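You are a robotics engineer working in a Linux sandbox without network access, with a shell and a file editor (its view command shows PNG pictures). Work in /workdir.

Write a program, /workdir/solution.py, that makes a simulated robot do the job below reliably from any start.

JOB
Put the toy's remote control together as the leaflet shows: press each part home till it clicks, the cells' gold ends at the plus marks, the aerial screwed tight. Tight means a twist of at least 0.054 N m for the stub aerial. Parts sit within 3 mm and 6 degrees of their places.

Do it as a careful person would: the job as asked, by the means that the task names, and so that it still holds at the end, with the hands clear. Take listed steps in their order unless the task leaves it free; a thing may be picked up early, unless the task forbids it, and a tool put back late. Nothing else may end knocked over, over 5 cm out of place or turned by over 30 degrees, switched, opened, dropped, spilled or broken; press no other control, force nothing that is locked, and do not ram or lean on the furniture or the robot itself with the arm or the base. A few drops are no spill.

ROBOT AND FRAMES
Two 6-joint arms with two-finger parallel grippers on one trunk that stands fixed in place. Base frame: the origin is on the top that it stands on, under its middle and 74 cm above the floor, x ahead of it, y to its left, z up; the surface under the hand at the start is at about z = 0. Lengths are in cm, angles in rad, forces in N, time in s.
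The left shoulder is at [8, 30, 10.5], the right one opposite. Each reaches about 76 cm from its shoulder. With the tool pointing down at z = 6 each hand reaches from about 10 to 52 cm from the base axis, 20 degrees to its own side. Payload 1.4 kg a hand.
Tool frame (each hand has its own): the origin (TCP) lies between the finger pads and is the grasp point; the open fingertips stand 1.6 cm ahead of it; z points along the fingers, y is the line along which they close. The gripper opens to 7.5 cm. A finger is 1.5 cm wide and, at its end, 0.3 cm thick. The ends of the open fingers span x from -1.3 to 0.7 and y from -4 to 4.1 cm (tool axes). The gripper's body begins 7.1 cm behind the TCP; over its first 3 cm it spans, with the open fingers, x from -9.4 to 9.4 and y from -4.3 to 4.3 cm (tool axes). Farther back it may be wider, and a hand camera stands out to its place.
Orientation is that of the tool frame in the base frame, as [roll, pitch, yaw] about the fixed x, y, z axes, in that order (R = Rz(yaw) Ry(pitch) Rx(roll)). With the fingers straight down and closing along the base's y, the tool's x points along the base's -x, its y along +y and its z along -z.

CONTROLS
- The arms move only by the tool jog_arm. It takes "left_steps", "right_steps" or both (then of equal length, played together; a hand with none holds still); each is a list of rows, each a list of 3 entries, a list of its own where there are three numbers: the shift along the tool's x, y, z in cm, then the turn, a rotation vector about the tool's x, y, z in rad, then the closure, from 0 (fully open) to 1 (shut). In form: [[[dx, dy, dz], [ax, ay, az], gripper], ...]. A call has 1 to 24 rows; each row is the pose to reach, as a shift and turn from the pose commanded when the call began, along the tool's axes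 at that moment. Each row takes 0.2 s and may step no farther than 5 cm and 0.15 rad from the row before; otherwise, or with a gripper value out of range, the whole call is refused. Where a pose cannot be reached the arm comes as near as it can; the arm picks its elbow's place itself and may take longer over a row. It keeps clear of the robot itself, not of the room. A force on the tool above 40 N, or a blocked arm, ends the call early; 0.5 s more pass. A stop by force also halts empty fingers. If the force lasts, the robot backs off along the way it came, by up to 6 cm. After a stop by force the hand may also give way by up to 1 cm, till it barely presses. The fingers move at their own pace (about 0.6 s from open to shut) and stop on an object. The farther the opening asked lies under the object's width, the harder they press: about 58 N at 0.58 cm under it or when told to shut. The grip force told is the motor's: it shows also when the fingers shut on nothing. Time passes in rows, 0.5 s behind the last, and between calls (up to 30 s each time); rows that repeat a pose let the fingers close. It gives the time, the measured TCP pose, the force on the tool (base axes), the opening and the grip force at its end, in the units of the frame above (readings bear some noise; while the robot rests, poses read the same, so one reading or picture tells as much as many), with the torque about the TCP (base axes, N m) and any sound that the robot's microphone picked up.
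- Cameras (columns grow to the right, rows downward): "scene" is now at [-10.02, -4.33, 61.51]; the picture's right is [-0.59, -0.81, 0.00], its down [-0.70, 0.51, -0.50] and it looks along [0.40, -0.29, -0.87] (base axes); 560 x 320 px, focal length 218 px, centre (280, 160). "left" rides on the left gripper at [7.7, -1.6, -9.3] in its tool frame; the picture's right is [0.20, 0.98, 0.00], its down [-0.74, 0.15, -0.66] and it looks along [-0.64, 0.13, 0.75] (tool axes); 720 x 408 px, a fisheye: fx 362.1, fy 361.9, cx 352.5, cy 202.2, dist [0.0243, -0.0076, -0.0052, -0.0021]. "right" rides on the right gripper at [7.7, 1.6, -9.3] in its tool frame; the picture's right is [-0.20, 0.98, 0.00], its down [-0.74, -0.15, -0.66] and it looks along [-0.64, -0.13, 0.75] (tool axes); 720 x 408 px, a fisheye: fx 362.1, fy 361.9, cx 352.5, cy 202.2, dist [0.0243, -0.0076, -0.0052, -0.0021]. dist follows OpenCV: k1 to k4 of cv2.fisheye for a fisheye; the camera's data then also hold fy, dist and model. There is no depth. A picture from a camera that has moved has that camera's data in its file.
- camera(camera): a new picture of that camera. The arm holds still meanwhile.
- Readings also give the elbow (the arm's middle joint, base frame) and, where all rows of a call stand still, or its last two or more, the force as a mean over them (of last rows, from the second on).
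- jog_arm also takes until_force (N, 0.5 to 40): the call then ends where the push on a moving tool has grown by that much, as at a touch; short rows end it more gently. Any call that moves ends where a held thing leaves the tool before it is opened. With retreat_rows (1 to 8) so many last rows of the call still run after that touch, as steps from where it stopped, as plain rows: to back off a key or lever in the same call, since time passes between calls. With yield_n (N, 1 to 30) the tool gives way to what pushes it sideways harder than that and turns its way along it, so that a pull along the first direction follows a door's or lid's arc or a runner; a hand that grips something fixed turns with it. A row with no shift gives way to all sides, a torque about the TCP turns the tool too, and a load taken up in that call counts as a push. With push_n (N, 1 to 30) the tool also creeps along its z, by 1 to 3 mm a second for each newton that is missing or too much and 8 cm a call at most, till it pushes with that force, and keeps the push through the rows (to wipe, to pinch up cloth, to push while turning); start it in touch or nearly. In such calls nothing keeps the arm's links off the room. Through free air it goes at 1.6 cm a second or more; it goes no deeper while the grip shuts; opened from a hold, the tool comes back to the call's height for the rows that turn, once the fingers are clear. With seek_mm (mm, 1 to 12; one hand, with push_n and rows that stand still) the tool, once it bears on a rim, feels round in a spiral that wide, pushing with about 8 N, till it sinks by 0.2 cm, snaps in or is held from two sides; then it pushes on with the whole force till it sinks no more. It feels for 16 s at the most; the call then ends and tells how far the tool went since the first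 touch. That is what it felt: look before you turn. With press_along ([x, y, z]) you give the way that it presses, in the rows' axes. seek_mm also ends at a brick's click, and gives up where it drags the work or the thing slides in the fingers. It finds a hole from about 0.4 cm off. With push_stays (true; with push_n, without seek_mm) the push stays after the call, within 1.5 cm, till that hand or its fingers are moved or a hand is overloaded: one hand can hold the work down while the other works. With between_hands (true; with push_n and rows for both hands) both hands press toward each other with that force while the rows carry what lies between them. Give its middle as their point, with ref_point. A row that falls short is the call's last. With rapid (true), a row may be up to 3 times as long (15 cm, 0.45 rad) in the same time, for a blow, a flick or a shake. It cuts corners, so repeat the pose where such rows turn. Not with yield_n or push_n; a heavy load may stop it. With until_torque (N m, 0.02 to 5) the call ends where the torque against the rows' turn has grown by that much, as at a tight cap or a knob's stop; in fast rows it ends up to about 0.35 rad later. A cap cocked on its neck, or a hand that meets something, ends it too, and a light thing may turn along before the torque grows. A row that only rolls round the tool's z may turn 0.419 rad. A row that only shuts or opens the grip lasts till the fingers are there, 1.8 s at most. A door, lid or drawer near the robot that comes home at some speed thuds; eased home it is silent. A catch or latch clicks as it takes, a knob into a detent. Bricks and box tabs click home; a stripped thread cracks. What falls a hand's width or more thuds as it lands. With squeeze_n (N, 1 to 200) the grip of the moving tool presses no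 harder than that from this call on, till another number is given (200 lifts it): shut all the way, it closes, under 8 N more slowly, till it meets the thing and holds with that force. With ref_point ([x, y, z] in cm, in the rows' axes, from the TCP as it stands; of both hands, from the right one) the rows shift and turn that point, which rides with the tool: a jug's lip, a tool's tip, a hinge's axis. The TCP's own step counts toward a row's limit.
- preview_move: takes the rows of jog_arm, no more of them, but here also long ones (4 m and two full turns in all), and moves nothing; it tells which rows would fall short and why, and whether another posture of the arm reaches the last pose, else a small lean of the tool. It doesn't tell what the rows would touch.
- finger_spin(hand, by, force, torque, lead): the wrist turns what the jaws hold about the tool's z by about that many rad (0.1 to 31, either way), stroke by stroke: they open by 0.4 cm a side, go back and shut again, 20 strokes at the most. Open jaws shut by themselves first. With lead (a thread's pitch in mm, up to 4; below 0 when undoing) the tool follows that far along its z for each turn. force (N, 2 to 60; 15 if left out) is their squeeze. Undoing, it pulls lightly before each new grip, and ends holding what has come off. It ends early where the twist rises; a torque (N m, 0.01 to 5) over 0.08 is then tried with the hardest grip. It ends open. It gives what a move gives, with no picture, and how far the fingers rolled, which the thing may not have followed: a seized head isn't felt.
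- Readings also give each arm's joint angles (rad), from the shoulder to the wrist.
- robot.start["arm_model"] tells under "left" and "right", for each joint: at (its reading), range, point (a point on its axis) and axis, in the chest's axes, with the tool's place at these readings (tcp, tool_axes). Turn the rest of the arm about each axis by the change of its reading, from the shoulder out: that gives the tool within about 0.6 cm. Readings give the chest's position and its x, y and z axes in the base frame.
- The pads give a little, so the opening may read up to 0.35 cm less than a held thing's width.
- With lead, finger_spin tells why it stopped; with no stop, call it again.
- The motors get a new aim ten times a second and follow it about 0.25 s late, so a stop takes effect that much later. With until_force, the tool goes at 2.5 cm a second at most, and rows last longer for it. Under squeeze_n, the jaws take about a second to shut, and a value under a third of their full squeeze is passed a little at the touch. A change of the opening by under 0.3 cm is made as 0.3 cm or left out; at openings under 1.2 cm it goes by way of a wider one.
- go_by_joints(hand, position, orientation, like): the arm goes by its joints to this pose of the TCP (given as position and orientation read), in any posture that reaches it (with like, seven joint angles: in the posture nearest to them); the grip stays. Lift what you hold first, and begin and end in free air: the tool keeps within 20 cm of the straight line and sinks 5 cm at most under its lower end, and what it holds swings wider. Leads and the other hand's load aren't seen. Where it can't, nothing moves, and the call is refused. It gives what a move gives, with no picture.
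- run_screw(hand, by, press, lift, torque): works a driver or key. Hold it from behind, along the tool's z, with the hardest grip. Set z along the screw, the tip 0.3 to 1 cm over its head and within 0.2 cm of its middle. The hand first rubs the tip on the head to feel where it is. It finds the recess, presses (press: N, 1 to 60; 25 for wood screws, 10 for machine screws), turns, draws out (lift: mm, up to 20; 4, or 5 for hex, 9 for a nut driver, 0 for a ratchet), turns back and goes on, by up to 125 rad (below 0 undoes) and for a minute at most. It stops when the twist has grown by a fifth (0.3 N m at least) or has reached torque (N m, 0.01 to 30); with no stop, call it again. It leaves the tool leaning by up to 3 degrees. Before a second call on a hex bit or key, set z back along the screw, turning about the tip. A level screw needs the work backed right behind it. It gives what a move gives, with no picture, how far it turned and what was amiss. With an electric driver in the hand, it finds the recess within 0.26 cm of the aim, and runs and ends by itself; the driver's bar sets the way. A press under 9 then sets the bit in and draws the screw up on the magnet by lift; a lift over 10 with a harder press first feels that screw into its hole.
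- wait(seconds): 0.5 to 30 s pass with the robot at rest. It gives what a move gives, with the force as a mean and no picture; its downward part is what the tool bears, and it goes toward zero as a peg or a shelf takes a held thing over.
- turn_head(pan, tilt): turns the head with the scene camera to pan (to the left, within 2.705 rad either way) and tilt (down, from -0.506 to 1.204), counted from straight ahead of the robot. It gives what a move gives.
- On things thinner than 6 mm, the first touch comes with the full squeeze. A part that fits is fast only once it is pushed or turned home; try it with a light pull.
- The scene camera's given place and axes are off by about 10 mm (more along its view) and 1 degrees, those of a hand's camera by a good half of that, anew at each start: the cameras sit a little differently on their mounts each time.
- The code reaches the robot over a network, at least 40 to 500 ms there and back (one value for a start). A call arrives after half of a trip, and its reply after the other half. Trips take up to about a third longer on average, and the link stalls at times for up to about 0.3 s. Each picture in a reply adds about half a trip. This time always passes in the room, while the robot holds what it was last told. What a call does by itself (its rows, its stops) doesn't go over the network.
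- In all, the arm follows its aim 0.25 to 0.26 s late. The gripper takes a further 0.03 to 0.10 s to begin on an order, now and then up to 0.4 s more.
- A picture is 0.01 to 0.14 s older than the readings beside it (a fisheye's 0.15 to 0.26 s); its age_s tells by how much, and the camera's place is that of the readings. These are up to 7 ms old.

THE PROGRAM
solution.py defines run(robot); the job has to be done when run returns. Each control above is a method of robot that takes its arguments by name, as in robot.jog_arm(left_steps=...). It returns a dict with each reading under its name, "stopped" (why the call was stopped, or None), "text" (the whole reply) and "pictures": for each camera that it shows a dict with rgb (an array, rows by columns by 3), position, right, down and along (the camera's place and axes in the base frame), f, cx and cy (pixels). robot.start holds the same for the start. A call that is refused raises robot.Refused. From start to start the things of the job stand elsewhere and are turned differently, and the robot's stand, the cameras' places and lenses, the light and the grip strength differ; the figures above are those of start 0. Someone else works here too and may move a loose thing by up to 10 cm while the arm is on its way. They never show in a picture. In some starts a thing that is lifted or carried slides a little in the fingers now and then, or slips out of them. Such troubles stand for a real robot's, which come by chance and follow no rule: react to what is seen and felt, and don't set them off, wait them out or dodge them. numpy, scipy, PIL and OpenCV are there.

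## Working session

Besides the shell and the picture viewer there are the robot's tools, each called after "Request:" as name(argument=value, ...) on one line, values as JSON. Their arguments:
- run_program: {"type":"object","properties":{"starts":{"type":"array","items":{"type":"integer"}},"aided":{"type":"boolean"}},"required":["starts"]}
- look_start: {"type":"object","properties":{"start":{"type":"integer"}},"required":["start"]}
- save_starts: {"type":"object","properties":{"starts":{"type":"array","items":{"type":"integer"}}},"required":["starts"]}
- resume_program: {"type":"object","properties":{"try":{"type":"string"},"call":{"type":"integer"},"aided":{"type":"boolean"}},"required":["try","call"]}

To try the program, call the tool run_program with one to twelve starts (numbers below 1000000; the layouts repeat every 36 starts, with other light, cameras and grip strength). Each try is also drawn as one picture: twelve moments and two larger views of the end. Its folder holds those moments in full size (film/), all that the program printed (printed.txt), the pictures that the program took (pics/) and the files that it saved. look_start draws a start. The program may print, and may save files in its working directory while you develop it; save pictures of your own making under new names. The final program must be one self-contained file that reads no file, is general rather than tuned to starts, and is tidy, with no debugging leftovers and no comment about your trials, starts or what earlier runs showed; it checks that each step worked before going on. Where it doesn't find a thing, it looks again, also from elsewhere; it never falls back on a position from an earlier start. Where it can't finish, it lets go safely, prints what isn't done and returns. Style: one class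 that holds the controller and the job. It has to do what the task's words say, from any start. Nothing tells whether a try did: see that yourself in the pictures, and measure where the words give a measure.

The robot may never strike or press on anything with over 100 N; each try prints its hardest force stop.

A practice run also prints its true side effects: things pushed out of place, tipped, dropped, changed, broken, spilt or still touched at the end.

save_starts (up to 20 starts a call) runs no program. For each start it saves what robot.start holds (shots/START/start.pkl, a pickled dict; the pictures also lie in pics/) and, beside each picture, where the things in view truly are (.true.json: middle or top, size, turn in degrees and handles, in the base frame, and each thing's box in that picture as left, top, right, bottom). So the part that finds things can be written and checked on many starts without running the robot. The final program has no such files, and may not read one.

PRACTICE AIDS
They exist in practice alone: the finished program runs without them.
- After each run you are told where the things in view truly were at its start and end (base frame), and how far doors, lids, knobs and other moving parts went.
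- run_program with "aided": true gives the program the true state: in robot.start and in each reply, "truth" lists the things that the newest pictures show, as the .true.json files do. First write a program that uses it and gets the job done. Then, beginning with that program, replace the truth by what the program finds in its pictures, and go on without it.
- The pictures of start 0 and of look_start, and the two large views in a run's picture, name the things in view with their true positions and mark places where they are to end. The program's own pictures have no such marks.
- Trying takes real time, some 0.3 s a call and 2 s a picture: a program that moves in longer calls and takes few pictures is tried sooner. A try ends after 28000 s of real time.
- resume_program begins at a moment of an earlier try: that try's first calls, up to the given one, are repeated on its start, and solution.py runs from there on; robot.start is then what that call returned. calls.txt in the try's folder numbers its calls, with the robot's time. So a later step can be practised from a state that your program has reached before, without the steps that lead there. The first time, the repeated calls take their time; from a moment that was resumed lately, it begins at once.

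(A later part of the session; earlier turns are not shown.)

```bash
cd /workdir && cat src/g_plan.py src/j_job.py
```

```text
    # ------------------------------------------------------------ planning

    def awkwardness(self, arm, tools, opening, skip, lift=4.5, back=False):
        """What it costs to come to each tool pose, from above or along the fingers; infinite where that can't be done.

        Poses like those in which the present step has gone wrong cost more. The fingers may brush what lies beside a
        part that is astray.
        """
        stack = np.stack([withdrawn(tools, distance, back) for distance in (0, lift / 3, lift)])
        joints = backward(arm, stack)
        slack = leeway(arm, joints).min(0)
        costs = np.where(slack > 0.03, 4 * np.maximum(0.2 - slack, 0), np.inf)
        able = np.isfinite(costs)
        if able.any():
            room, near, fenced = [gaps.reshape(3, -1).min(0) for gaps in self.clearance(
                arm, joints[:, able].reshape(-1, 6), opening, skip, load=False, partner=False)]
            least = -0.6 if any(t.astray for t in skip) else 0.08
            crowding = 0.5 * np.maximum(3.2 - room, 0) ** 2 + 2.5 * np.maximum(2 - fenced, 0)
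            crowding += 2 * np.maximum(0.6 - near, 0) + 12 * np.maximum(-near, 0)
            costs[able] += np.where((room > 0.7) & (near > least) & (fenced > -1), crowding, np.inf)
        for hand, tool in self.shunned:
            costs += (hand == arm.hand) * np.exp(-(((tools - tool) / (0.6, 0.6, 0.6, 10)) ** 2).sum((1, 2)))
        return costs

    def pick_options(self, thing):
        """For each arm and hold: the cost of taking a thing where it lies, the opening and the tool's pose on it.

        The more often the step has gone wrong, the more of the choice is left to chance.
        """
        holds = GRASPS[thing.name]
        wide, narrow = np.minimum(holds[0].width + np.array([holds[0].spare, 0.75]), 7.5)
        support = self.support(thing, thing.pose[:2, 3])
        skip = [thing, self.rest] if support.raised else [thing]
        styles = [(wide, 0, 0, 0), (narrow, 0, 0, 0.4), (narrow, 0.7, 0, 3), (narrow, -0.7, 0, 3)]
        if thing.astray:
            styles += [(narrow, slant, lift, 0.5 + 3 * lift) for slant in (0, 0.3, -0.3) for lift in (0, 0.2)]
        costs, openings, approaches = [], [], []
        for opening, slant, lift, extra in styles:
            sink = 0.1 * (thing.name == "cell" and not support.firm)
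            tools = shifted(np.array([slanted(hold, slant, opening) for hold in holds]), (lift - sink) * EZ)
            extra = extra + self.random.uniform(0, 0.6 * len(self.shunned), len(tools))
            costs.append([self.awkwardness(arm, thing.pose @ tools, opening, skip, thing.kind.lift, not support.raised)
                          + extra for arm in self.arms.values()])
            openings.append(opening)
            approaches.append(tools)
        best = np.argmin(costs, 0)
        return Rec(costs=np.min(costs, 0) + [hold.cost for hold in holds], openings=np.array(openings)[best],
                   approaches=np.array(approaches)[best, np.arange(len(holds))])

    def place_costs(self, thing, goals, skip=(), suits=None):
        """For each goal, arm and hold: the cost of setting a thing there; suits rates the tool poses for an arm."""
        holds = GRASPS[thing.name]
        tools = (np.asarray(goals)[:, None] @ np.array([hold.tool for hold in holds])).reshape(-1, 4, 4)
        costs = []
        for arm in self.arms.values():
            extra = suits(arm, tools) if suits else np.zeros(len(tools))
            able = np.isfinite(extra)
            extra[able] += self.awkwardness(arm, tools[able], holds[0].width + 0.6, [thing, *skip])
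            costs.append(extra.reshape(len(goals), -1))
        return np.stack(costs, 1)

    def plan(self, thing, picks, places):
        """The cheapest way to take a thing straight to one of the goals that the costs of places are for."""
        totals = picks.costs + places
        goal, arm, hold = np.unravel_index(totals.argmin(), totals.shape)
        return Rec(arm=self.arms[HANDS[arm]], hold=GRASPS[thing.name][hold], goal=goal, cost=totals.min(),
                   pick=(arm, hold), opening=picks.openings[arm, hold], approach=picks.approaches[arm, hold])

    def allowed(self, thing, plan):
        """Close to the robot itself, asks it whether the arm may come to the planned hold."""
        arm, back = plan.arm, not self.support(thing, thing.pose[:2, 3]).raised
        joints = backward(arm, np.array([withdrawn(thing.pose @ plan.approach, distance, back)
                                         for distance in (thing.kind.lift, 2.2, -0.2)]))
        if self.clearance(arm, joints, plan.opening)[2].min() > 4:
            return True
        self.set_opening(arm, plan.opening)
        self.make_room(arm, np.linspace(self.joints(arm), joints[0], 4))
        path = self.way(arm, joints[0])
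        if path is None:
            return False
        poses = forward(arm, np.vstack([path[np.linspace(0, len(path) - 1, 16).astype(int)], joints[1:]]) - arm.bias)
        reply = self.call("preview_move", **self.steps(arm, [offset(poses[0], row) for row in poses[1:]]))
        return "every row is in reach" in reply["text"]

    def free_spots(self, thing, near=(24, 0), margin=2.5):
        """Spots on the bare table, the best first, each as the poses in which the thing has room there."""
        grid = lattice(np.eye(3), (14, 44, 0), (7, 22, 0)) + (26, 0, 0)
        poses = np.array([[flat(x, y, thing.kind.stand, yaw) for yaw in ROUND] for x, y, _ in grid])
        body = lattice(np.eye(3), (thing.kind.high - thing.kind.low) / 2, (4, 1, 0)) + thing.kind.middle
        points = carry_all(poses, body) * (1, 1, 0)
        gaps = box_gaps([column(*box) for box in self.boxes([thing]) + self.room + self.stand], points).min(-1)
        costs = np.linalg.norm(grid[:, :2] - near, axis=1) + 2 * np.maximum(margin + 3 - gaps.max(1), 0)
        return [poses[k][gaps[k] > margin] for k in np.argsort(costs) if gaps[k].max() > margin]

    def relay(self, thing, picks, onward):
        """The best plan for setting a thing down where a hand can take it on; onward are the costs from there."""
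        plans, tried = [], []
        for poses in self.free_spots(thing):
            if len(tried) == 14 or plans and plans[0].cost < 0.4 * len(tried) + 2 + picks.costs.min():
                break
            if all(np.linalg.norm(poses[0][:2, 3] - spot) > 5 for spot in tried):
                tried.append(poses[0][:2, 3])
                there = self.place_costs(thing, poses)
                further = (there + onward + [hold.cost for hold in GRASPS[thing.name]]).min((1, 2))
                plan = self.plan(thing, picks, there + np.minimum(further, 20)[:, None, None])
                plan.spot = poses[plan.goal]
                plans = sorted(plans + [plan], key=lambda p: p.cost)
        if not plans or not np.isfinite(plans[0].cost):
            raise RuntimeError(f"no hand can take the {thing.name}")
        return plans[0]

    def choose(self, thing, places, patience):
        """The plan for the next pick: straight to a goal, or else to a spot on the table."""
        picks = self.pick_options(thing)
        for _ in range(25):
            plan = self.plan(thing, picks, places)
            plan.spot = None
            if plan.cost >= places.min() + patience or not self.support(thing, thing.pose[:2, 3]).firm:
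                plan = self.relay(thing, picks, places.min(0))
            self.trace("plan", (thing.name, plan.arm.hand, plan.cost, places.min(), None if plan.spot is None else plan.spot[:2, 3]))
            if self.allowed(thing, plan):
                return plan
            picks.costs[plan.pick] = np.inf
        raise RuntimeError(f"no hand may take the {thing.name}")

    def fetch(self, thing, goals, skip=(), suits=None, extra=0.0):
        """Takes a thing so that it can be brought to one of the goals, by way of the table if need be."""
        name, places = thing.name, self.place_costs(thing, goals, skip, suits) + np.reshape(extra, (-1, 1, 1))
        if not np.isfinite(places.min()):
            raise RuntimeError(f"no hand reaches the place for the {name}")
        for patience in (2.5, 5, 50, 50):
            plan = self.choose(thing, places, patience)
            self.pick(thing, plan)
            if plan.spot is None:
                return plan
            self.set_down(plan.arm, plan.spot)
            self.find(thing)
            if thing.name != name:
                break
        raise RuntimeError(f"the {name} can't be taken to its place")

    # ------------------------------------------------------------ the job

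    def station_costs(self, poses):
        """How awkward the work would be with the case at each of the poses.

        A part may be set in with the hand either way round, but for the cell next to the aerial and the face cover,
        past which each hand's camera sees the case from one side only.
        """
        holds = [flat(x, BOARD_ROW) @ grasp(0, 2.0, yaw) for x in (0, 4.1, -4.1) for yaw in (0, PI)]
        holds += [pose((x, CELL_ROW, 1.2), CELL_TILT * EX) @ grasp(0, 0, yaw)
                  for x, yaw in ((-2.8, 0), (-2.8, PI), (2.8, PI - 0.1), (2.8, PI + 0.1))]
        holds += [flat(STUD, BOARD_ROW) @ grasp(0, 3.4, yaw) for yaw in np.arange(-1.8, 1.9, 0.45)]
        tools = (poses[:, None] @ np.array(holds)).reshape(-1, 4, 4)
        costs = np.array([self.awkwardness(arm, tools, 2.5, self.remote()).reshape(len(poses), -1)
                          for arm in self.arms.values()])
        cover = np.minimum(np.minimum(costs[0, :, 0], costs[1, :, 1]), 0 if self.face.fast else 4)
        parts, cell = np.minimum(costs[..., 2:8:2], costs[..., 3:8:2]), costs[..., 8:10].max(2)
        turning = (costs[..., 10:] < 1.3).sum(2).max(0)
        if self.thread is not None:
            parts, turning = parts[..., 2:], 6
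        return (np.minimum(parts.min(0), 6).sum(1) + 0.3 * np.minimum(parts.max(0), 3).sum(1)
                + cover + np.minimum(cell.min(0), 3) + 0.6 * np.maximum(6 - turning, 0) ** 1.5)

    def settle_case(self, patience):
        """Moves the case to where both hands can work on it, unless it lies level and about as well where it is."""
        self.find(self.case)
        spots = []
        for poses in self.free_spots(self.case):
            if len(spots) < 9 and all(np.linalg.norm(poses[0][:2, 3] - other[0][:2, 3]) > 3.5 for other in spots):
                spots.append(poses)
        poses = np.vstack([self.case.pose[None]] + spots)
        costs = self.station_costs(poses) + 6 * (poses[:, 2, 2] < np.cos(LEVEL))
        self.trace("station", (costs[0], costs.min(), poses[costs.argmin()][:2, 3], yaw_of(poses[costs.argmin()])))
        if costs[0] > costs.min() + patience:
            better = costs < costs.min() + patience / 2
            plan = self.fetch(self.case, poses[better], self.remote(), extra=2 * costs[better])
            self.set_down(plan.arm, poses[better][plan.goal])
            self.find(self.case)
        self.station = self.case.pose

    def seats(self, place):
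        """The poses in which a part may sit on a place; a cell's gold end belongs at the plus mark."""
        if place.name != "cell":
            yaws = np.arange(0, 2 * PI - 0.01, KINDS[place.name].period or PI / 6)
            return [place.pose @ flat(0, 0, 0, yaw) for yaw in yaws]
        plus = self.plus[int(place.pose[0, 3] < 0)]
        if abs(plus) < 0.3:
            raise RuntimeError("the plus mark can't be made out")
        return [place.pose @ flat(0, 0, 0, PI * (plus < 0))]

    def demands(self, place):
        """The goals for a part that is to go on a place, what lies in the fingers' way, and how tool poses suit."""
        sweeps = {hand: self.sweep(arm) for hand, arm in self.arms.items() if place.name == "aerial"}

        def suits(arm, tools):
            yaws = np.arctan2(*-(inverse(self.case.pose) @ tools)[:, 1::-1, 0].T)
            if sweeps:
                first, last = sweeps[arm.hand]
                return abs(yaws - first) + 3 * (2.4 - first + last)
            blind = (place.name == "face cover") & ((inverse(self.case.pose) @ tools @ arm.mount)[:, 1, 3] > BOARD_ROW)
            return np.where(place.free | (abs(np.sin(yaws)) < 0.3), 6.0 * blind, np.inf)

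        tilt = pose(place.pose[:3, 3], place.tilt * EX) @ pose(-place.pose[:3, 3])
        return Rec(tilt=tilt, goals=self.case.pose @ tilt @ self.seats(place), suits=suits,
                   skip=[t for t in self.remote() if t.name != "aerial"])

    def tip_over(self, part, demands):
        """Tips a part that does not stand over an edge, till it falls upright or at least onto its side."""
        standing, fallen = new_thing(upright(part.name)), part.kind.fallen
        onward = self.place_costs(standing, demands.goals, demands.skip, demands.suits).min(0)
        onward += [hold.cost for hold in GRASPS[standing.name]]
        spots = []
        for poses in self.free_spots(part, part.pose[:2, 3])[:1] + self.free_spots(part):
            if len(spots) < 5 and all(np.linalg.norm(poses[0][:2, 3] - other[0][:2, 3]) > 5 for other in spots):
                spots.append(poses)
        poses, ways = np.vstack(spots), len(part.kind.tipped)
        further = (self.place_costs(standing, poses, [part]) + onward).min((1, 2))
        goals = (poses[:, None] @ part.kind.tipped).reshape(-1, 4, 4)
        plan = self.fetch(part, goals, extra=np.repeat(np.minimum(further, 5), ways))
        self.set_down(plan.arm, goals[plan.goal])
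        reshape(part, fallen)
        part.pose = poses[plan.goal // ways]
        self.find(part)
        if part.name != fallen:
            raise RuntimeError(f"the {standing.name} has fallen another way")

    def bring(self, part, place):
        """Takes a part to its place and puts it on its pins."""
        self.find(part)
        demands = self.demands(place)
        while part.name != place.name:
            self.tip_over(part, demands)
        plan = self.fetch(part, demands.goals, demands.skip, demands.suits)
        arm, seat = plan.arm, self.seats(place)[plan.goal]
        part.in_tool = part.anchor = part.in_tool @ inverse(demands.tilt @ seat) @ seat
        self.approach(arm, place, seat)
        (self.lay_on if place.entered is None else self.insert)(arm, place, seat)
        if part.name == "aerial":
            arm.held = part.holder = None
            part.seated = seat
            return
        if part.name == "cell":
            self.clear_rim(arm)
        if arm.held is not None:
            self.let_go(arm, 0.45 if part.name == "cell" else 0.7)
        part.fast = self.clicked
        part.seated = seat if part.fast or place.spot is None else shifted(seat, 0.4 * EZ)
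        self.rise(arm, 4.5)
        self.sight(self.snap(arm), self.case)

    def sits(self, part, seat):
        """Tells whether a picture shows the part in its seat."""
        shot = self.snap(self.busy)
        self.sight(shot, self.case)
        T = inverse(shot.camera) @ self.case.pose @ seat
        prior = belief(T, (0.1, 0.1, 0.05, 0.02, 0.02, 0.02))
        found = self.rate(shot, part, T, prior, (10, 6, 4, 2.5, 1.5), self.remote_in(shot))
        self.trace("seat", (part.name, round(found.quality, 2), round(found.score, 2), offset(T, found.pose)))
        return found.merit > 0.9 and np.linalg.norm(offset(T, found.pose)[:2]) < 0.25

    def fasten(self, part, place):
        """Makes a part that lies on its place sit home; if it won't, it is taken for loose again."""
        seat = max(self.seats(place), key=lambda seat: np.sum(seat[:3, :3] * part.seated[:3, :3]))
        if place.spot is not None and not self.clicked:
            if place.entered is None and part.pushes % 3:
                self.square_up()
            self.push_home(place)
        part.fast = self.clicked or place.spot is None and self.sits(part, seat)
        if part.fast:
            part.seated = seat
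            return
        part.pushes += 1
        if part.pushes % (3 if place.entered is None else 2) == 0:
            self.tumble(part)
        raise RuntimeError(f"the {part.name} does not sit home")

    def tighten(self, part, place):
        """Screws down the aerial, which sits on its stud."""
        if self.thread is None:
            self.thread = Rec(left=THREAD - 0.6, twists=[])
            part.seated, part.fast = shifted(place.pose, -0.2 * EZ), True
            self.put(self.case, self.case.pose)
        arm = self.busy
        if arm.closure < 1:
            arm = max(self.arms.values(), key=lambda a: np.subtract(*self.sweep(a)))
            over = [within_reach(arm, shifted(self.on_stud(self.sweep(arm)[0]), height * EZ)) for height in (8.5, 4)]
            self.set_opening(arm, 3.2)
            self.travel(arm, over[0])
            self.sight(self.snap(arm), self.case)
            self.move(arm, over[1])
            self.regrip(arm)
        self.run_down(arm)
        part.seated[2, 3] = 2.63
        twist = self.screw_tight(arm)
        self.set_opening(arm, 2.0)
        self.rise(arm, 2)
        self.set_opening(arm, 3.2)
        self.rise(arm, 7)
        if twist < 1.2 * TIGHT:
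            raise RuntimeError("the aerial is not tight")

    def fit_part(self, place):
        part = next((t for t in self.things if t.place is place), None)
        if part is None:
            spare = [t for t in self.things if t.place is None and upright(t.name) == place.name]
            part = min(spare, key=lambda t: np.inf if t.pose is None else self.beyond(self.case, t.pose[:2, 3]))
            part.place, self.clicked = place, False
        if part.seated is None:
            if self.shunned:
                self.tumble(part)
            displaced = np.linalg.norm(offset(self.station, self.case.pose)[:2]) > 3 and len(self.shunned) < 4
            clear = not part.handled or part.pose is not None and self.beyond(self.case, part.pose[:2, 3]) > 2
            if clear and (displaced or len(self.shunned) in (4, 8)):
                self.settle_case(1.5 if displaced else 0.5)
            self.bring(part, place)
        if part.name == "aerial":
            self.tighten(part, place)
        elif not part.fast:
            self.fasten(part, place)

    def press_again(self, places, count):
        """Presses at one place after the other, using up the list, till that many parts are latched."""
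        while places and self.latched < count:
            self.clicked = False
            self.push_home(places.pop())
        if self.latched < count:
            print("A part has come loose and does not click home again.")
            self.latched = count

    def secure(self, fitted):
        """Sees to it that each part with a latch has clicked once more than it has popped loose.

        The sound does not tell which part it was, so those that no cover hides are tried, covers first.
        """
        places = [place for place in fitted if place.spot is not None]
        covers = [place for place in places if place.name.endswith("cover")]
        bare = [place for place in places
                if place.pose[2, 3] > 3 or all(cover.pose[1, 3] * place.pose[1, 3] < 0 for cover in covers)]
        self.attempt(self.press_again, 2 * (bare + covers), len(places))

    def free_hands(self):
        """Puts down what a hand still holds, and lifts the hands."""
        for arm in self.arms.values():
            part = arm.held
            if part is not None and self.empty(arm):
                self.let_go(arm, 2.5)
                self.put(part, flat(*part.pose[:2, 3], part.kind.stand, yaw_of(part.pose)))
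                part.trust = 0.0
            elif part is not None and self.sticks(arm):
                self.leave_stuck(arm)
            elif part is not None:
                self.rise(arm, 3)
                self.put_aside(arm)
            elif 0.2 < self.opening(arm) and arm.closure == 1:
                self.set_opening(arm, self.opening(arm) + 0.7)
            if self.tool(arm)[2, 3] < 12:
                self.rise(arm, 13 - self.tool(arm)[2, 3])

    def put_aside(self, arm):
        part = arm.held
        for poses in self.free_spots(part, self.tool(arm)[:2, 3])[::3]:
            costs = self.awkwardness(arm, poses @ inverse(part.in_tool), self.opening(arm) + 1.2, [part])
            if costs.min() < 2:
                return self.set_down(arm, poses[costs.argmin()])
        raise RuntimeError(f"there is no room for the {part.name}")

    def attempt(self, step, *arguments):
        """Does a step; where it goes wrong, frees the hands, looks for the case again and begins anew."""
        self.shunned = []
        for failures in range(12):
            try:
                if failures:
                    self.free_hands()
                    if self.tuned():
                        self.find(self.case)
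                return step(*arguments)
            except TROUBLES as trouble:
                self.trace("TROUBLE", trouble)
                self.shunned.append((self.busy.hand, self.tool(self.busy)))
                last = trouble
        raise last

    def stand_back(self):
        """Ends with empty, lifted hands. A part that can't be put aside is lowered and let go where it is."""
        for in_place in (False, False, True):
            try:
                for arm in self.arms.values():
                    if in_place and arm.held is not None:
                        self.touch(arm, rows=24)
                        self.let_go(arm)
                return self.free_hands()
            except TROUBLES as trouble:
                last = trouble
        print(f"The hands are not clear because {last}.")

    def work(self):
        done = 0
        try:
            for arm in self.arms.values():
                self.attempt(self.calibrate_camera, arm)
            self.attempt(self.survey)
            self.attempt(self.take_stock)
            self.attempt(self.settle_case, 1.5)
            for place in PLACES:
                self.attempt(self.fit_part, place)
                done += 1
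                self.secure(PLACES[:done])
        except TROUBLES as trouble:
            print(f"Stopped because {trouble}. Not done: " + ", ".join(place.name for place in PLACES[done:]))
        self.stand_back()


def run(robot):
    Assembler(robot).work()
```

```bash
cd /workdir && cat src/e_motion.py; cat dev/cat.py; ls runs/085_start252/pics | tail -5; tail -5 runs/085_start252/calls.txt
```

```text
# ---------------------------------------------------------------- the controller and the job

TROUBLES = (RuntimeError, ValueError, cv2.error)


class Assembler:
    """Drives the two arms and does the job. A step that goes wrong raises RuntimeError."""

    def __init__(self, robot):
        self.robot = robot
        self.reading = robot.start
        self.random = np.random.default_rng(1)
        self.arms = {}
        for hand in HANDS:
            arm = self.arms[hand] = arm_of(robot.start["arm_model"][hand], np.array(robot.start["chest position"]))
            arm.hand, arm.closure, arm.held, arm.span, arm.caution, arm.trail = hand, 0.0, None, 0.0, 3.0, []
        self.things = [new_thing(name) for name in LARGE + SMALL]
        self.case, self.rest, self.face = self.things[:3]
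        self.sightings, self.groups, self.plus = [], 0, np.zeros(2)
        self.clicked, self.latched = False, 0
        self.shunned, self.busy, self.station, self.thread = [], self.arms["right"], None, None
        self.stand = [(flat(-2, 0), (-5, -5, 0), (5, 5, 2.5)), (flat(-2, 0), (-5, -4.2, 0), (4.2, 4.2, 70))]
        self.fences = [(flat(*arm.points[0, :2]), (-3.3, -10, 0), (3.3, 10, 6.4)) for arm in self.arms.values()]
        self.fences += [(T, np.add(low, 0.8), np.subtract(high, 0.8)) for T, low, high in self.stand]
        self.stand += [(flat(*arm.points[0, :2]), (-3.3, -width, 0), (3.3, width, height))
                       for arm in self.arms.values() for width, height in ((10, 0.35), (3.3, 5))]
        self.room = []

    # ------------------------------------------------------------ where the arms are

    def other(self, arm):
        return self.arms[HANDS[1 - HANDS.index(arm.hand)]]

    def joints(self, arm):
        """The true joint angles as far as they are known: the readings and the fitted offsets."""
        return backward(arm, shifted(tool_of(self.reading, arm.hand), arm.shift)) + arm.bias

    def tool(self, arm):
        return forward(arm, self.joints(arm))

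    def opening(self, arm):
        return self.reading[arm.hand + "_opening"]

    def remote(self):
        """The case and what has been fitted to it."""
        return [self.case] + [t for t in self.things if t.seated is not None]

    def boxes(self, skip=()):
        """Boxes around the things that lie about; till the aerial is found, it may stand anywhere.

        While a part is astray, each solid of the remote has a box of its own.
        """
        boxes, fine = [], any(t.astray for t in self.things)
        for t in self.things:
            if t.pose is not None and t.holder is None and not any(t is s for s in skip):
                apart = fine and (t is self.case or t.seated is not None)
                extents = [bounds([s]) for s in t.kind.solids] if apart else [(t.kind.low, t.kind.high)]
                boxes += [(t.pose, *extent) for extent in extents]
        unknown = any(t.name == "aerial" and t.pose is None for t in self.things)
        return boxes + [(flat(0, 0), (-99, -99, -9), (99, 99, 7))] * unknown

    def may_lie(self, spots):
        """Tells for each spot whether it is on the table and not taken up by the robot or the leaflet."""
        below = spots * (1, 1, 0) - 5 * EZ
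        return (box_gaps(self.room, below) > -2) & (box_gaps([column(*box) for box in self.stand], below) > 0)

    def balls(self, arm, joints, opening=None):
        """Centres and radii of balls around the links and the gripper's body."""
        body, _ = hand_balls(arm.hand, self.opening(arm) if opening is None else opening)
        links, tools = arm_balls(arm, joints)
        return np.concatenate([links, carry_all(tools, body[:, :3])], -2), np.r_[arm.radii, body[:, 3]]

    def clearance(self, arm, joints, opening=None, skip=(), load=True, partner=True):
        """Three gaps for each posture: of the whole arm from the room, of the fingers and load from the parts, and of
        the hand from the fences that the robot keeps around itself, which go by the joints' readings."""
        if len(joints) > 200:
            return np.hstack([self.clearance(arm, half, opening, skip, load, partner)
                              for half in np.array_split(joints, 2)])
        opening = self.opening(arm) if opening is None else opening
        joints = np.where(np.isnan(joints), arm.home, joints)
        centres, radii = self.balls(arm, joints, opening)
        body, tips = hand_balls(arm.hand, opening)
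        gripper = np.vstack([body[4:], tips[::3]])
        as_read = carry_all(forward(arm, joints - arm.bias), gripper[:, :3]) - arm.shift
        fenced = (box_gaps(self.fences, as_read) - gripper[:, 3]).min(1)
        if load and arm.held is not None:
            part = arm.held.kind
            grid = lattice(np.eye(3), (part.high - part.low) / 2, (4, 1, 1)) + part.middle
            tips = np.vstack([tips, np.c_[carry(arm.held.in_tool, grid), np.zeros(len(grid))]])
        ends = carry_all(forward(arm, joints), tips[:, :3])
        boxes = self.boxes(skip) + self.stand
        moving, sizes = np.concatenate([centres, ends], 1), np.r_[radii, tips[:, 3]]
        hand, upper = len(arm.radii), np.flatnonzero(arm.links < 2)
        gaps = [(box_gaps(self.room, moving) - sizes).min(1) - arm.caution,
                (np.minimum(box_gaps(boxes, centres[:, 3:]), centres[:, 3:, 2]) - radii[3:]).min(1),
                ball_gaps(moving[:, hand:], sizes[hand:], centres[:, upper], radii[upper]) + 0.3,
                (centres[:, hand - 1, :2] - arm.points[0, :2]) @ (1, 1j) * np.exp(-1j * joints[:, 0]) - 6]
        other = self.other(arm)
        others, other_radii = self.balls(other, self.joints(other))
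        if partner:
            other_tips = hand_balls(other.hand, self.opening(other))[1][::3]
            others = np.vstack([others, carry(self.tool(other), other_tips[:, :3])])
            gaps.append(ball_gaps(moving, sizes, others, np.r_[other_radii, other_tips[:, 3]]) - 2.5 - other.caution)
        else:
            gaps.append(ball_gaps(moving, sizes, other.points[1] + np.outer((-1.5, 4, 9), EZ), np.full(3, 7.5)))
        near = (np.minimum(box_gaps(boxes, ends), ends[..., 2] + (len(skip) > 0) * 9) - tips[:, 3]).min(1)
        return np.real(gaps).min(0), near - arm.caution, np.minimum(fenced, gaps[2])

    # ------------------------------------------------------------ moving

    def call(self, control, **arguments):
        try:
            reply = getattr(self.robot, control)(**arguments)
        except self.robot.Refused as refusal:
            raise RuntimeError(f"{control} was refused: {refusal}") from None
        if "left_position" in reply:
            self.reading = reply
        clicks = reply["text"].count("snap") + reply["text"].count("click")
        self.clicked |= clicks > 0
        self.latched += clicks - reply["text"].count("pop")
        return reply

    def steps(self, arm, rows):
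        return {arm.hand + "_steps": [[row[:3].tolist(), row[3:].tolist(), arm.closure] for row in rows]}

    def empty(self, arm):
        return self.opening(arm) < arm.span / 2

    def jog(self, arm, rows, must_reach=False, **options):
        """Plays rows of twists along the tool's axes; tells whether they ran to their end."""
        reply = self.call("jog_arm", **self.steps(arm, rows), **options)
        self.busy, short, lost = arm, "out of reach" in reply["text"], "left the tool" in str(reply["stopped"])
        for hand in self.arms.values():
            if hand.held is not None and hand.closure == 1 and (lost or self.empty(hand)):
                raise RuntimeError(f"the {hand.held.name} has slipped out")
        if short and must_reach:
            raise RuntimeError("a pose is out of reach")
        return not (short or reply["stopped"])

    def play(self, arm, path, stride=3.5, **options):
        """Follows a dense path of true joint angles that begins where the arm is."""
        poses = forward(arm, path - arm.bias)
        start, rows = poses[0], paced(poses, stride)
        while rows:
            if not self.jog(arm, [offset(start, row) for row in rows[:24]], **options):
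                return False
            start, rows = rows[:24][-1], rows[24:]
        return True

    def move(self, arm, goal, stride=2.0, within=0.25, **options):
        """Moves the tool straight to a pose and corrects what the readings show it has missed."""
        for _ in range(4):
            miss = offset(self.tool(arm), goal)
            count = int(max(np.linalg.norm(miss[:3]), 20 * np.linalg.norm(miss[3:]))) + 1
            path = backward(arm, glide(self.tool(arm), goal, count))
            if leeway(arm, path).min() < -0.01:
                raise RuntimeError("a pose is out of reach")
            if not self.play(arm, np.vstack([self.joints(arm), path]), stride, **options):
                return False
            miss = offset(self.tool(arm), goal)
            if np.linalg.norm(miss[:3]) < within and np.linalg.norm(miss[3:]) < 0.03:
                break
        return True

    def rise(self, arm, height, back=False):
        """Lifts the tool or draws it back by up to that much, as far as the arm reaches."""
        for _ in range(2):
            start = self.tool(arm)
            lifts = glide(start, within_reach(arm, withdrawn(start, height, back)), 12)
            count = int(np.cumprod(leeway(arm, backward(arm, lifts)) > 0).sum())
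            if not count or self.move(arm, lifts[count - 1], within=0.6):
                return

    def route(self, arm, goal, margin):
        """A joint path to the goal that keeps clear, found among the arm's latest postures and random ones.

        For each bearing of the arm the postures with the most room are kept, since these lead through narrows.
        """
        start = self.joints(arm)
        at_ends = self.clearance(arm, np.array([start, goal]))
        needs = [min(gaps.min() - 0.3, most) for gaps, most in zip(at_ends, margin)]

        def spare(postures):
            return np.min(np.transpose(self.clearance(arm, postures)) - needs, 1)

        def between(a, b):
            return np.linspace(a, b, int(np.max(abs(b - a) * (25, 25, 20, 12, 12, 8))) + 3)

        if spare(between(start, goal)).min() >= 0:
            return between(start, goal)
        shares = np.clip(self.random.uniform(-0.3, 1.3, (2500, 1)), 0, 1)
        scatter = self.random.normal(size=(2500, 6)) * self.random.uniform(0.1, 1, (2500, 1))
        nodes = start + shares * (goal - start) + scatter * (0.4, 0.5, 0.5, 0.4, 0.2, 0.6)
        nodes = np.vstack(arm.trail + [nodes[(leeway(arm, nodes) > 0.04) & (nodes[:, 2] > 0.7)]])
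        gaps = spare(nodes)
        nodes, gaps, bearings = nodes[gaps >= 0], gaps[gaps >= 0], np.round(nodes[gaps >= 0, 0] / 0.15)
        ranks = ((bearings[:, None] == bearings) & (gaps[:, None] < gaps)).sum(1)
        nodes = np.vstack([start, goal, nodes[(ranks < 3) | (np.arange(len(nodes)) < 45)]])
        costs = np.linalg.norm((nodes[:, None] - nodes) * (1, 1, 1, 0.6, 0.6, 0.3), axis=2) + 0.1
        checked = {}
        for _ in range(400):
            before = dijkstra(costs, indices=1, return_predecessors=True)[1]
            if before[0] < 0:
                break
            legs = [(0, before[0])]
            while legs[-1][1] != 1:
                legs.append((legs[-1][1], before[legs[-1][1]]))
            for a, b in legs:
                if (a, b) not in checked:
                    checked[a, b] = spare(between(nodes[a], nodes[b])).min() >= 0
                if not checked[a, b]:
                    costs[a, b] = costs[b, a] = 0
                    break
            else:
                return np.vstack([between(nodes[a], nodes[b]) for a, b in legs])
        return None

    def way(self, arm, goal):
        path = self.route(arm, goal, (3.0, 2.5, 3.2))
        return self.route(arm, goal, (1.2, 1.0, 1.5)) if path is None else path

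    def go(self, arm, goal):
        """Takes the arm through free air to true joint angles."""
        for _ in range(3):
            path = self.way(arm, goal)
            if path is not None and self.play(arm, path):
                arm.trail = (list(path[::-4]) + arm.trail)[:20]
                return
            self.rise(arm, 2)
        raise RuntimeError(f"the {arm.hand} arm finds no way")

    def make_room(self, arm, postures):
        """Folds the other arm away if it stands near any of these postures."""
        other = self.other(arm)
        centres, radii = self.balls(arm, np.asarray(postures))
        centres, radii = centres.reshape(-1, 3), np.tile(radii, len(centres))
        if other.held is not None or ball_gaps(*self.balls(other, self.joints(other)), centres, radii) > 9:
            return
        parks = np.array([(yaw, swing, bend, 1.0, PI / 2, 0) for yaw in np.arange(-1.4, 1.5, 0.2)
                          for swing, bend in ((-0.7, 2.1), (-0.3, 1.7), (0.0, 1.6))])
        room, near, _ = self.clearance(other, parks)
        gaps = np.minimum(ball_gaps(*self.balls(other, parks), centres, radii), 16)
        merits = gaps + 6 * np.minimum(room, 3) + 6 * np.minimum(near, 3) - 2 * abs(parks[:, 0])
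        self.go(other, parks[merits.argmax()])

    def travel(self, arm, goal):
        joints = backward(arm, goal)
        if leeway(arm, joints) < 0:
            raise RuntimeError("a pose is out of reach")
        self.make_room(arm, np.linspace(self.joints(arm), joints, 4))
        self.go(arm, joints)

    def set_opening(self, arm, opening):
        arm.closure = float(np.clip(1 - opening / 7.5, 0, 1))
        return self.jog(arm, [np.zeros(6)])

    def grip(self, arm, force):
        arm.closure = 1.0
        self.jog(arm, [np.zeros(6)], squeeze_n=force)
        self.jog(arm, [np.zeros(6)] * 2)
        arm.span = self.opening(arm)
# cat.py scale crop run:start:ids ...
import sys,os,cv2,numpy as np
exec(open('/workdir/dev/replay.py').read())
sc=float(sys.argv[1]); mode=sys.argv[2]; ims=[]
for spec in sys.argv[3:]:
  run_,ids=spec.rsplit(':',1); d=rundir(run_)
  for i in ids.split(','):
    raw=i.endswith('r'); cl=i.endswith('c'); i=int(i.rstrip('rc')); a,shot=load(run_,i); F=[]
    try:
        f=open(f'{d}/fit{i:03d}.pkl','rb')
        while not raw: F.append(pickle.load(f))
    except (EOFError,FileNotFoundError): pass
    F=[(n,a.solids(a.case) if n=='case' else KINDS[n].solids,T) for n,s,T in F]
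    F=list({(n,)+tuple((T[:3,3]/3).round()):(n,s,T) for n,s,T in F}.values())
    items=[visible_edges(shot,s,T,[(b[1],b[2]) for b in F if b[0]!=n],0.12/sc).pixels for n,s,T in F]
    crop=None if mode=='auto' and items else [0,0,720,408] if mode in('full','auto') else [int(v) for v in mode.split(',')]
    ims.append(draw(classes(shot)[:,:,::-1] if cl else a.D['picture']['rgb'],items[-1:] if crop is None else items,crop,sc,text=f'{run_}:{i}'))
cv2.imwrite('/workdir/pics/m.png',sheet(ims,1560))
917_right.png
920_right.json
920_right.png
922_right.json
922_right.png
864 1464.8 s jog_arm
865 1466.9 s jog_arm
866 1468.9 s jog_arm
867 1470.5 s jog_arm
868 1472.2 s jog_arm
```

```bash
cd /workdir && python - <<'E'
import glob,cv2,numpy as np
rows=[]
for s in (252,256,259):
    f=sorted(glob.glob(f'runs/085_start{s}/pics/*.png'),key=lambda p:int(p.split('/')[-1].split('_')[0]))
    f=[p for p in f if 'scene' not in p]
    n=len(f); print(s,n)
    idx=np.linspace(n-42,n-1,8).astype(int)
    ims=[cv2.resize(cv2.imread(f[i])[20:340,160:560],(390,312)) for i in idx]
    for im,i in zip(ims,idx): cv2.putText(im,f'{s}:{i-n}',(5,20),0,0.6,(255,255,255),2)
    rows+= [np.hstack(ims[:4]),np.hstack(ims[4:])]
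cv2.imwrite('pics/m.png',np.vstack(rows))
E
```

```text
252 172
256 205
259 171
```

View /workdir/pics/m.png

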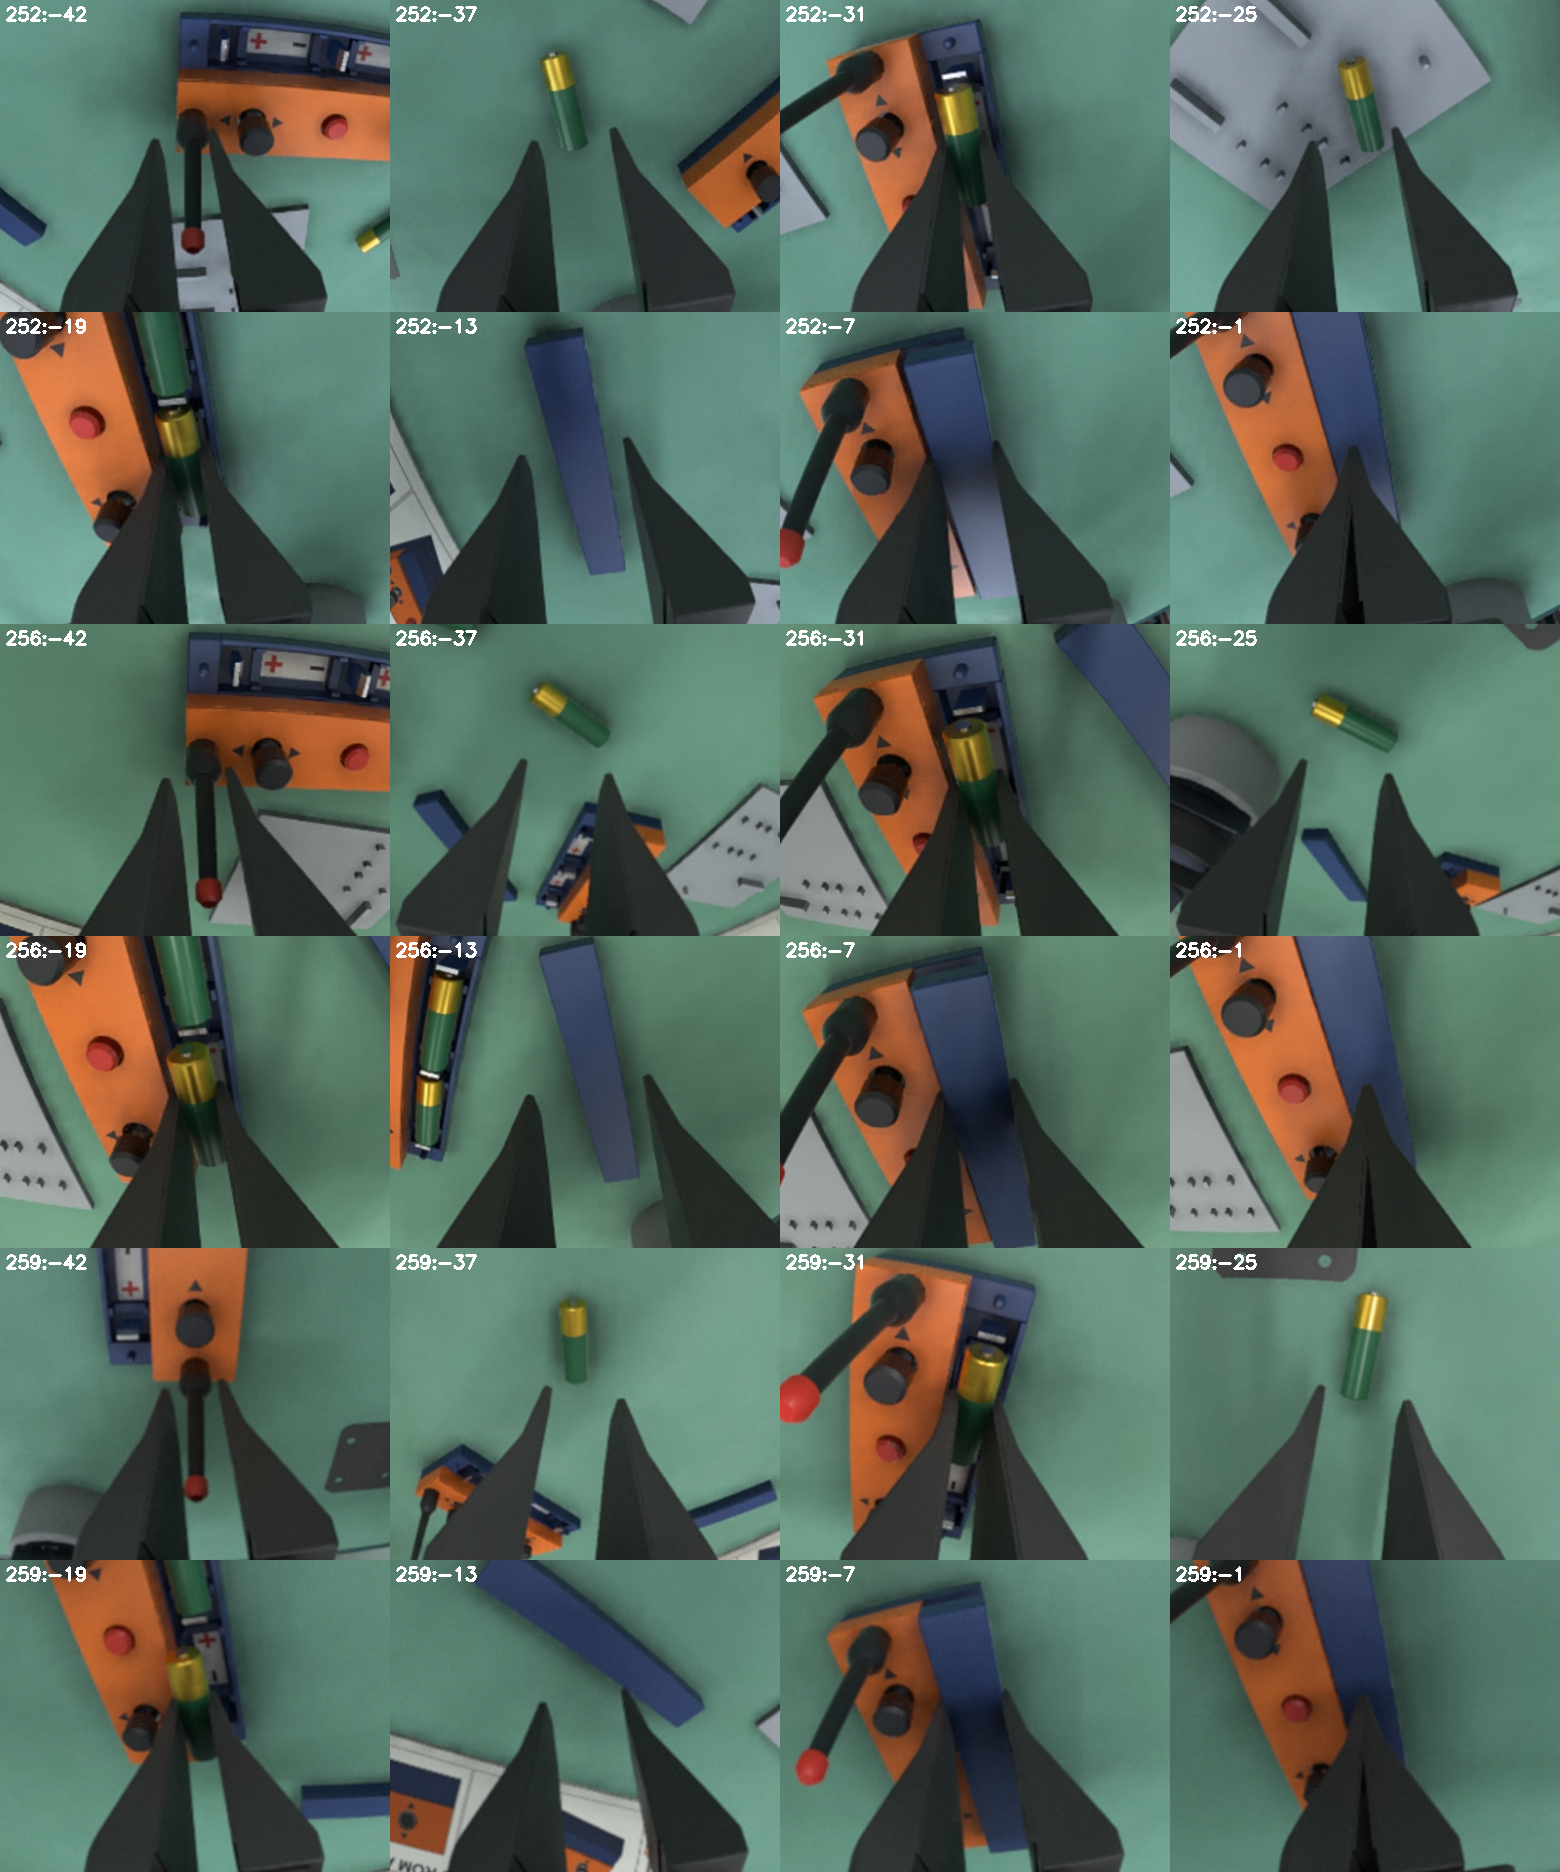

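```bash
cd /workdir && ls -d runs/0[6-8]*_start* | wc -l; grep -H "TROUBLE" runs/0[5-8]*_start*/printed.txt | sed 's/.*TROUBLE//' | sed 's/[0-9.]\+//g' | sort | uniq -c | sort -rn | head -50; cat dev/ov.sh; cat dev/st.py | head -30
```

```text
117
#!/bin/bash
# overview of a batch
for d in /workdir/runs/$(printf %03d $1)_start${2:-*}; do echo "== ${d##*_start}: $(grep -c . $d/printed.txt)"; awk '/^STEP/{step=$2":"$3} /TROUBLE/{c=$2; $1="";$2=""; k=step $0; if(k!=last){if(last!="")print "  ",first,last,"x" n; n=0; first=c}; last=k; n++} /SLIP|LANDED|Error/{print substr($0,1,150)} END{if(last!="")print "  ",first,last,"x" n}' $d/log.txt; done
# st.py runs... : taps / pushes / troubles per step
import sys,glob,re,collections
for r in sys.argv[1:]:
  for f in sorted(glob.glob(f'/workdir/runs/{int(r):03d}_*/log.txt')):
    out=[]; cur=None
    for l in open(f):
        if l.startswith('STEP'): cur=dict(n=' '.join(l.split()[2:-2]),t=0,p=0,x=0,r=0); out.append(cur); prev=''
        elif cur is None: continue
        elif l.startswith('   TAP'): cur['t']+=1
        elif l.startswith('   TROUBLE'): cur['x']+=1
        elif l.startswith('   hold'): cur['r']+=1
        elif l.startswith('   touch') and prev.startswith('   tips'): cur['p']+=1
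        if l.startswith(('   tips','   touch')): prev=l
    print(f.split('start')[1][:-8],' '.join(f"{c['n'][:3]}:{c['t']}"+(f"p{c['p']}" if c['p'] else '')+'!'*c['x'] for c in out if c['n'] not in('calibrate_camera','survey','take_stock','settle_case')))
```

```bash
cd /workdir && ls runs/0[4-8]*_start*/log.txt | wc -l; grep -h "TROUBLE" runs/0[4-8]*_start*/log.txt | sed 's/.*TROUBLE//' | sed 's/c\?[0-9.]\+//g' | sort | uniq -c | sort -rn | head -40; grep -H "LANDED\|SLIP" runs/0[4-8]*_start*/log.txt | sed 's/runs.//; s/.log.txt//' | cut -c1-140 | grep -i "module\|cover\|board" | head -40
```

```text
169
     96   not found: case, rest, face cover, battery cover
     77   the case is not where it was
     51   the battery cover does not sit home
     41   a pose is out of reach
     29   the lying switch is not where it was
     21   the cell does not sit home
     19   the right arm finds no way
     18   the cell is not where it was
     16   the knob is not where it was
     16   the aerial is not where it was
     15   the lying switch has been moved
     15   not found: case
     11   the knob does not sit home
     11   the knob does not go onto its pins
     11   the case is lost
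     11   not found: aerial
     10   the case has slipped out
      9   the switch does not sit home
      9   the left arm finds no way
      9   the fingers missed the aerial
      9   the face cover does not sit home
      9   the aerial has been moved
      8   the knob is lost
      8   the battery cover does not go onto its pins
      7   the grip on the battery cover failed
      6   the switch has been moved
      6   the lying switch has slipped out
      6   the fingers met something beside the cell
      6   the board has slipped out
      6   no hand reaches the place for the cell
      5   the switch has slipped out
      5   the left hand's camera shows too little
      5   the cell has slipped out
      5   the cell has been moved
      5   the board is lost
      5   no hand reaches the place for the aerial
      5   no hand can take the lying switch
      4   the knob has slipped out
      4   the knob has been moved
      4   the grip on the button failed
042_start108:   SLIP face cover [27.7, -44.64, 5.01, 0.35, -0.85, -112.32] since grip 4.4
042_start117:   SLIP board [37.69, 23.64, 11.9, 6.91, -11.68, -48.52] since grip 4.1
047_start132:   SLIP module [18.11, -65.62, 4.09, 2.49, 0.95, 73.11] since grip 1.8
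047_start143:   SLIP battery cover [14.03, 6.09, 4.27, -1.12, 1.01, -59.69] since grip 1.8
048_start151:   SLIP battery cover [38.6, -1.84, 4.82, 0.05, 0.37, 77.65] since grip 1.6
048_start152:   SLIP battery cover [36.04, 10.65, 9.18, 0.01, 16.64, -37.25] since grip 13.0
048_start155:   SLIP face cover [31.28, -32.47, 4.04, -0.11, 1.18, 16.16] since grip 1.3
049_start165:   SLIP module [25.53, -16.33, 4.19, 0.44, -0.41, 63.02] since grip 1.3
060_start173:   SLIP board [31.53, 30.84, 5.67, -1.24, 0.23, -93.71] since grip 1.5
075_start161:   SLIP battery cover [7.29, -12.69, 4.78, -0.02, 1.36, -43.88] since grip 3.8
078_start203:   SLIP board [15.43, -7.15, 3.11, -0.92, 1.12, 29.83] since grip 13.2
081_start217:   SLIP face cover [25.27, -16.04, 4.08, 0.03, -0.54, 179.39] since grip 1.9
081_start225:   SLIP board [41.23, 32.23, 15.41, 11.5, -8.04, -69.06] since grip 10.4
081_start226:   SLIP board [42.91, 25.66, 5.36, -0.52, -0.39, -92.05] since grip 1.4
084_start243:   SLIP board [20.31, -8.84, 3.04, 0.15, -0.44, -179.9] since grip 20.3
```

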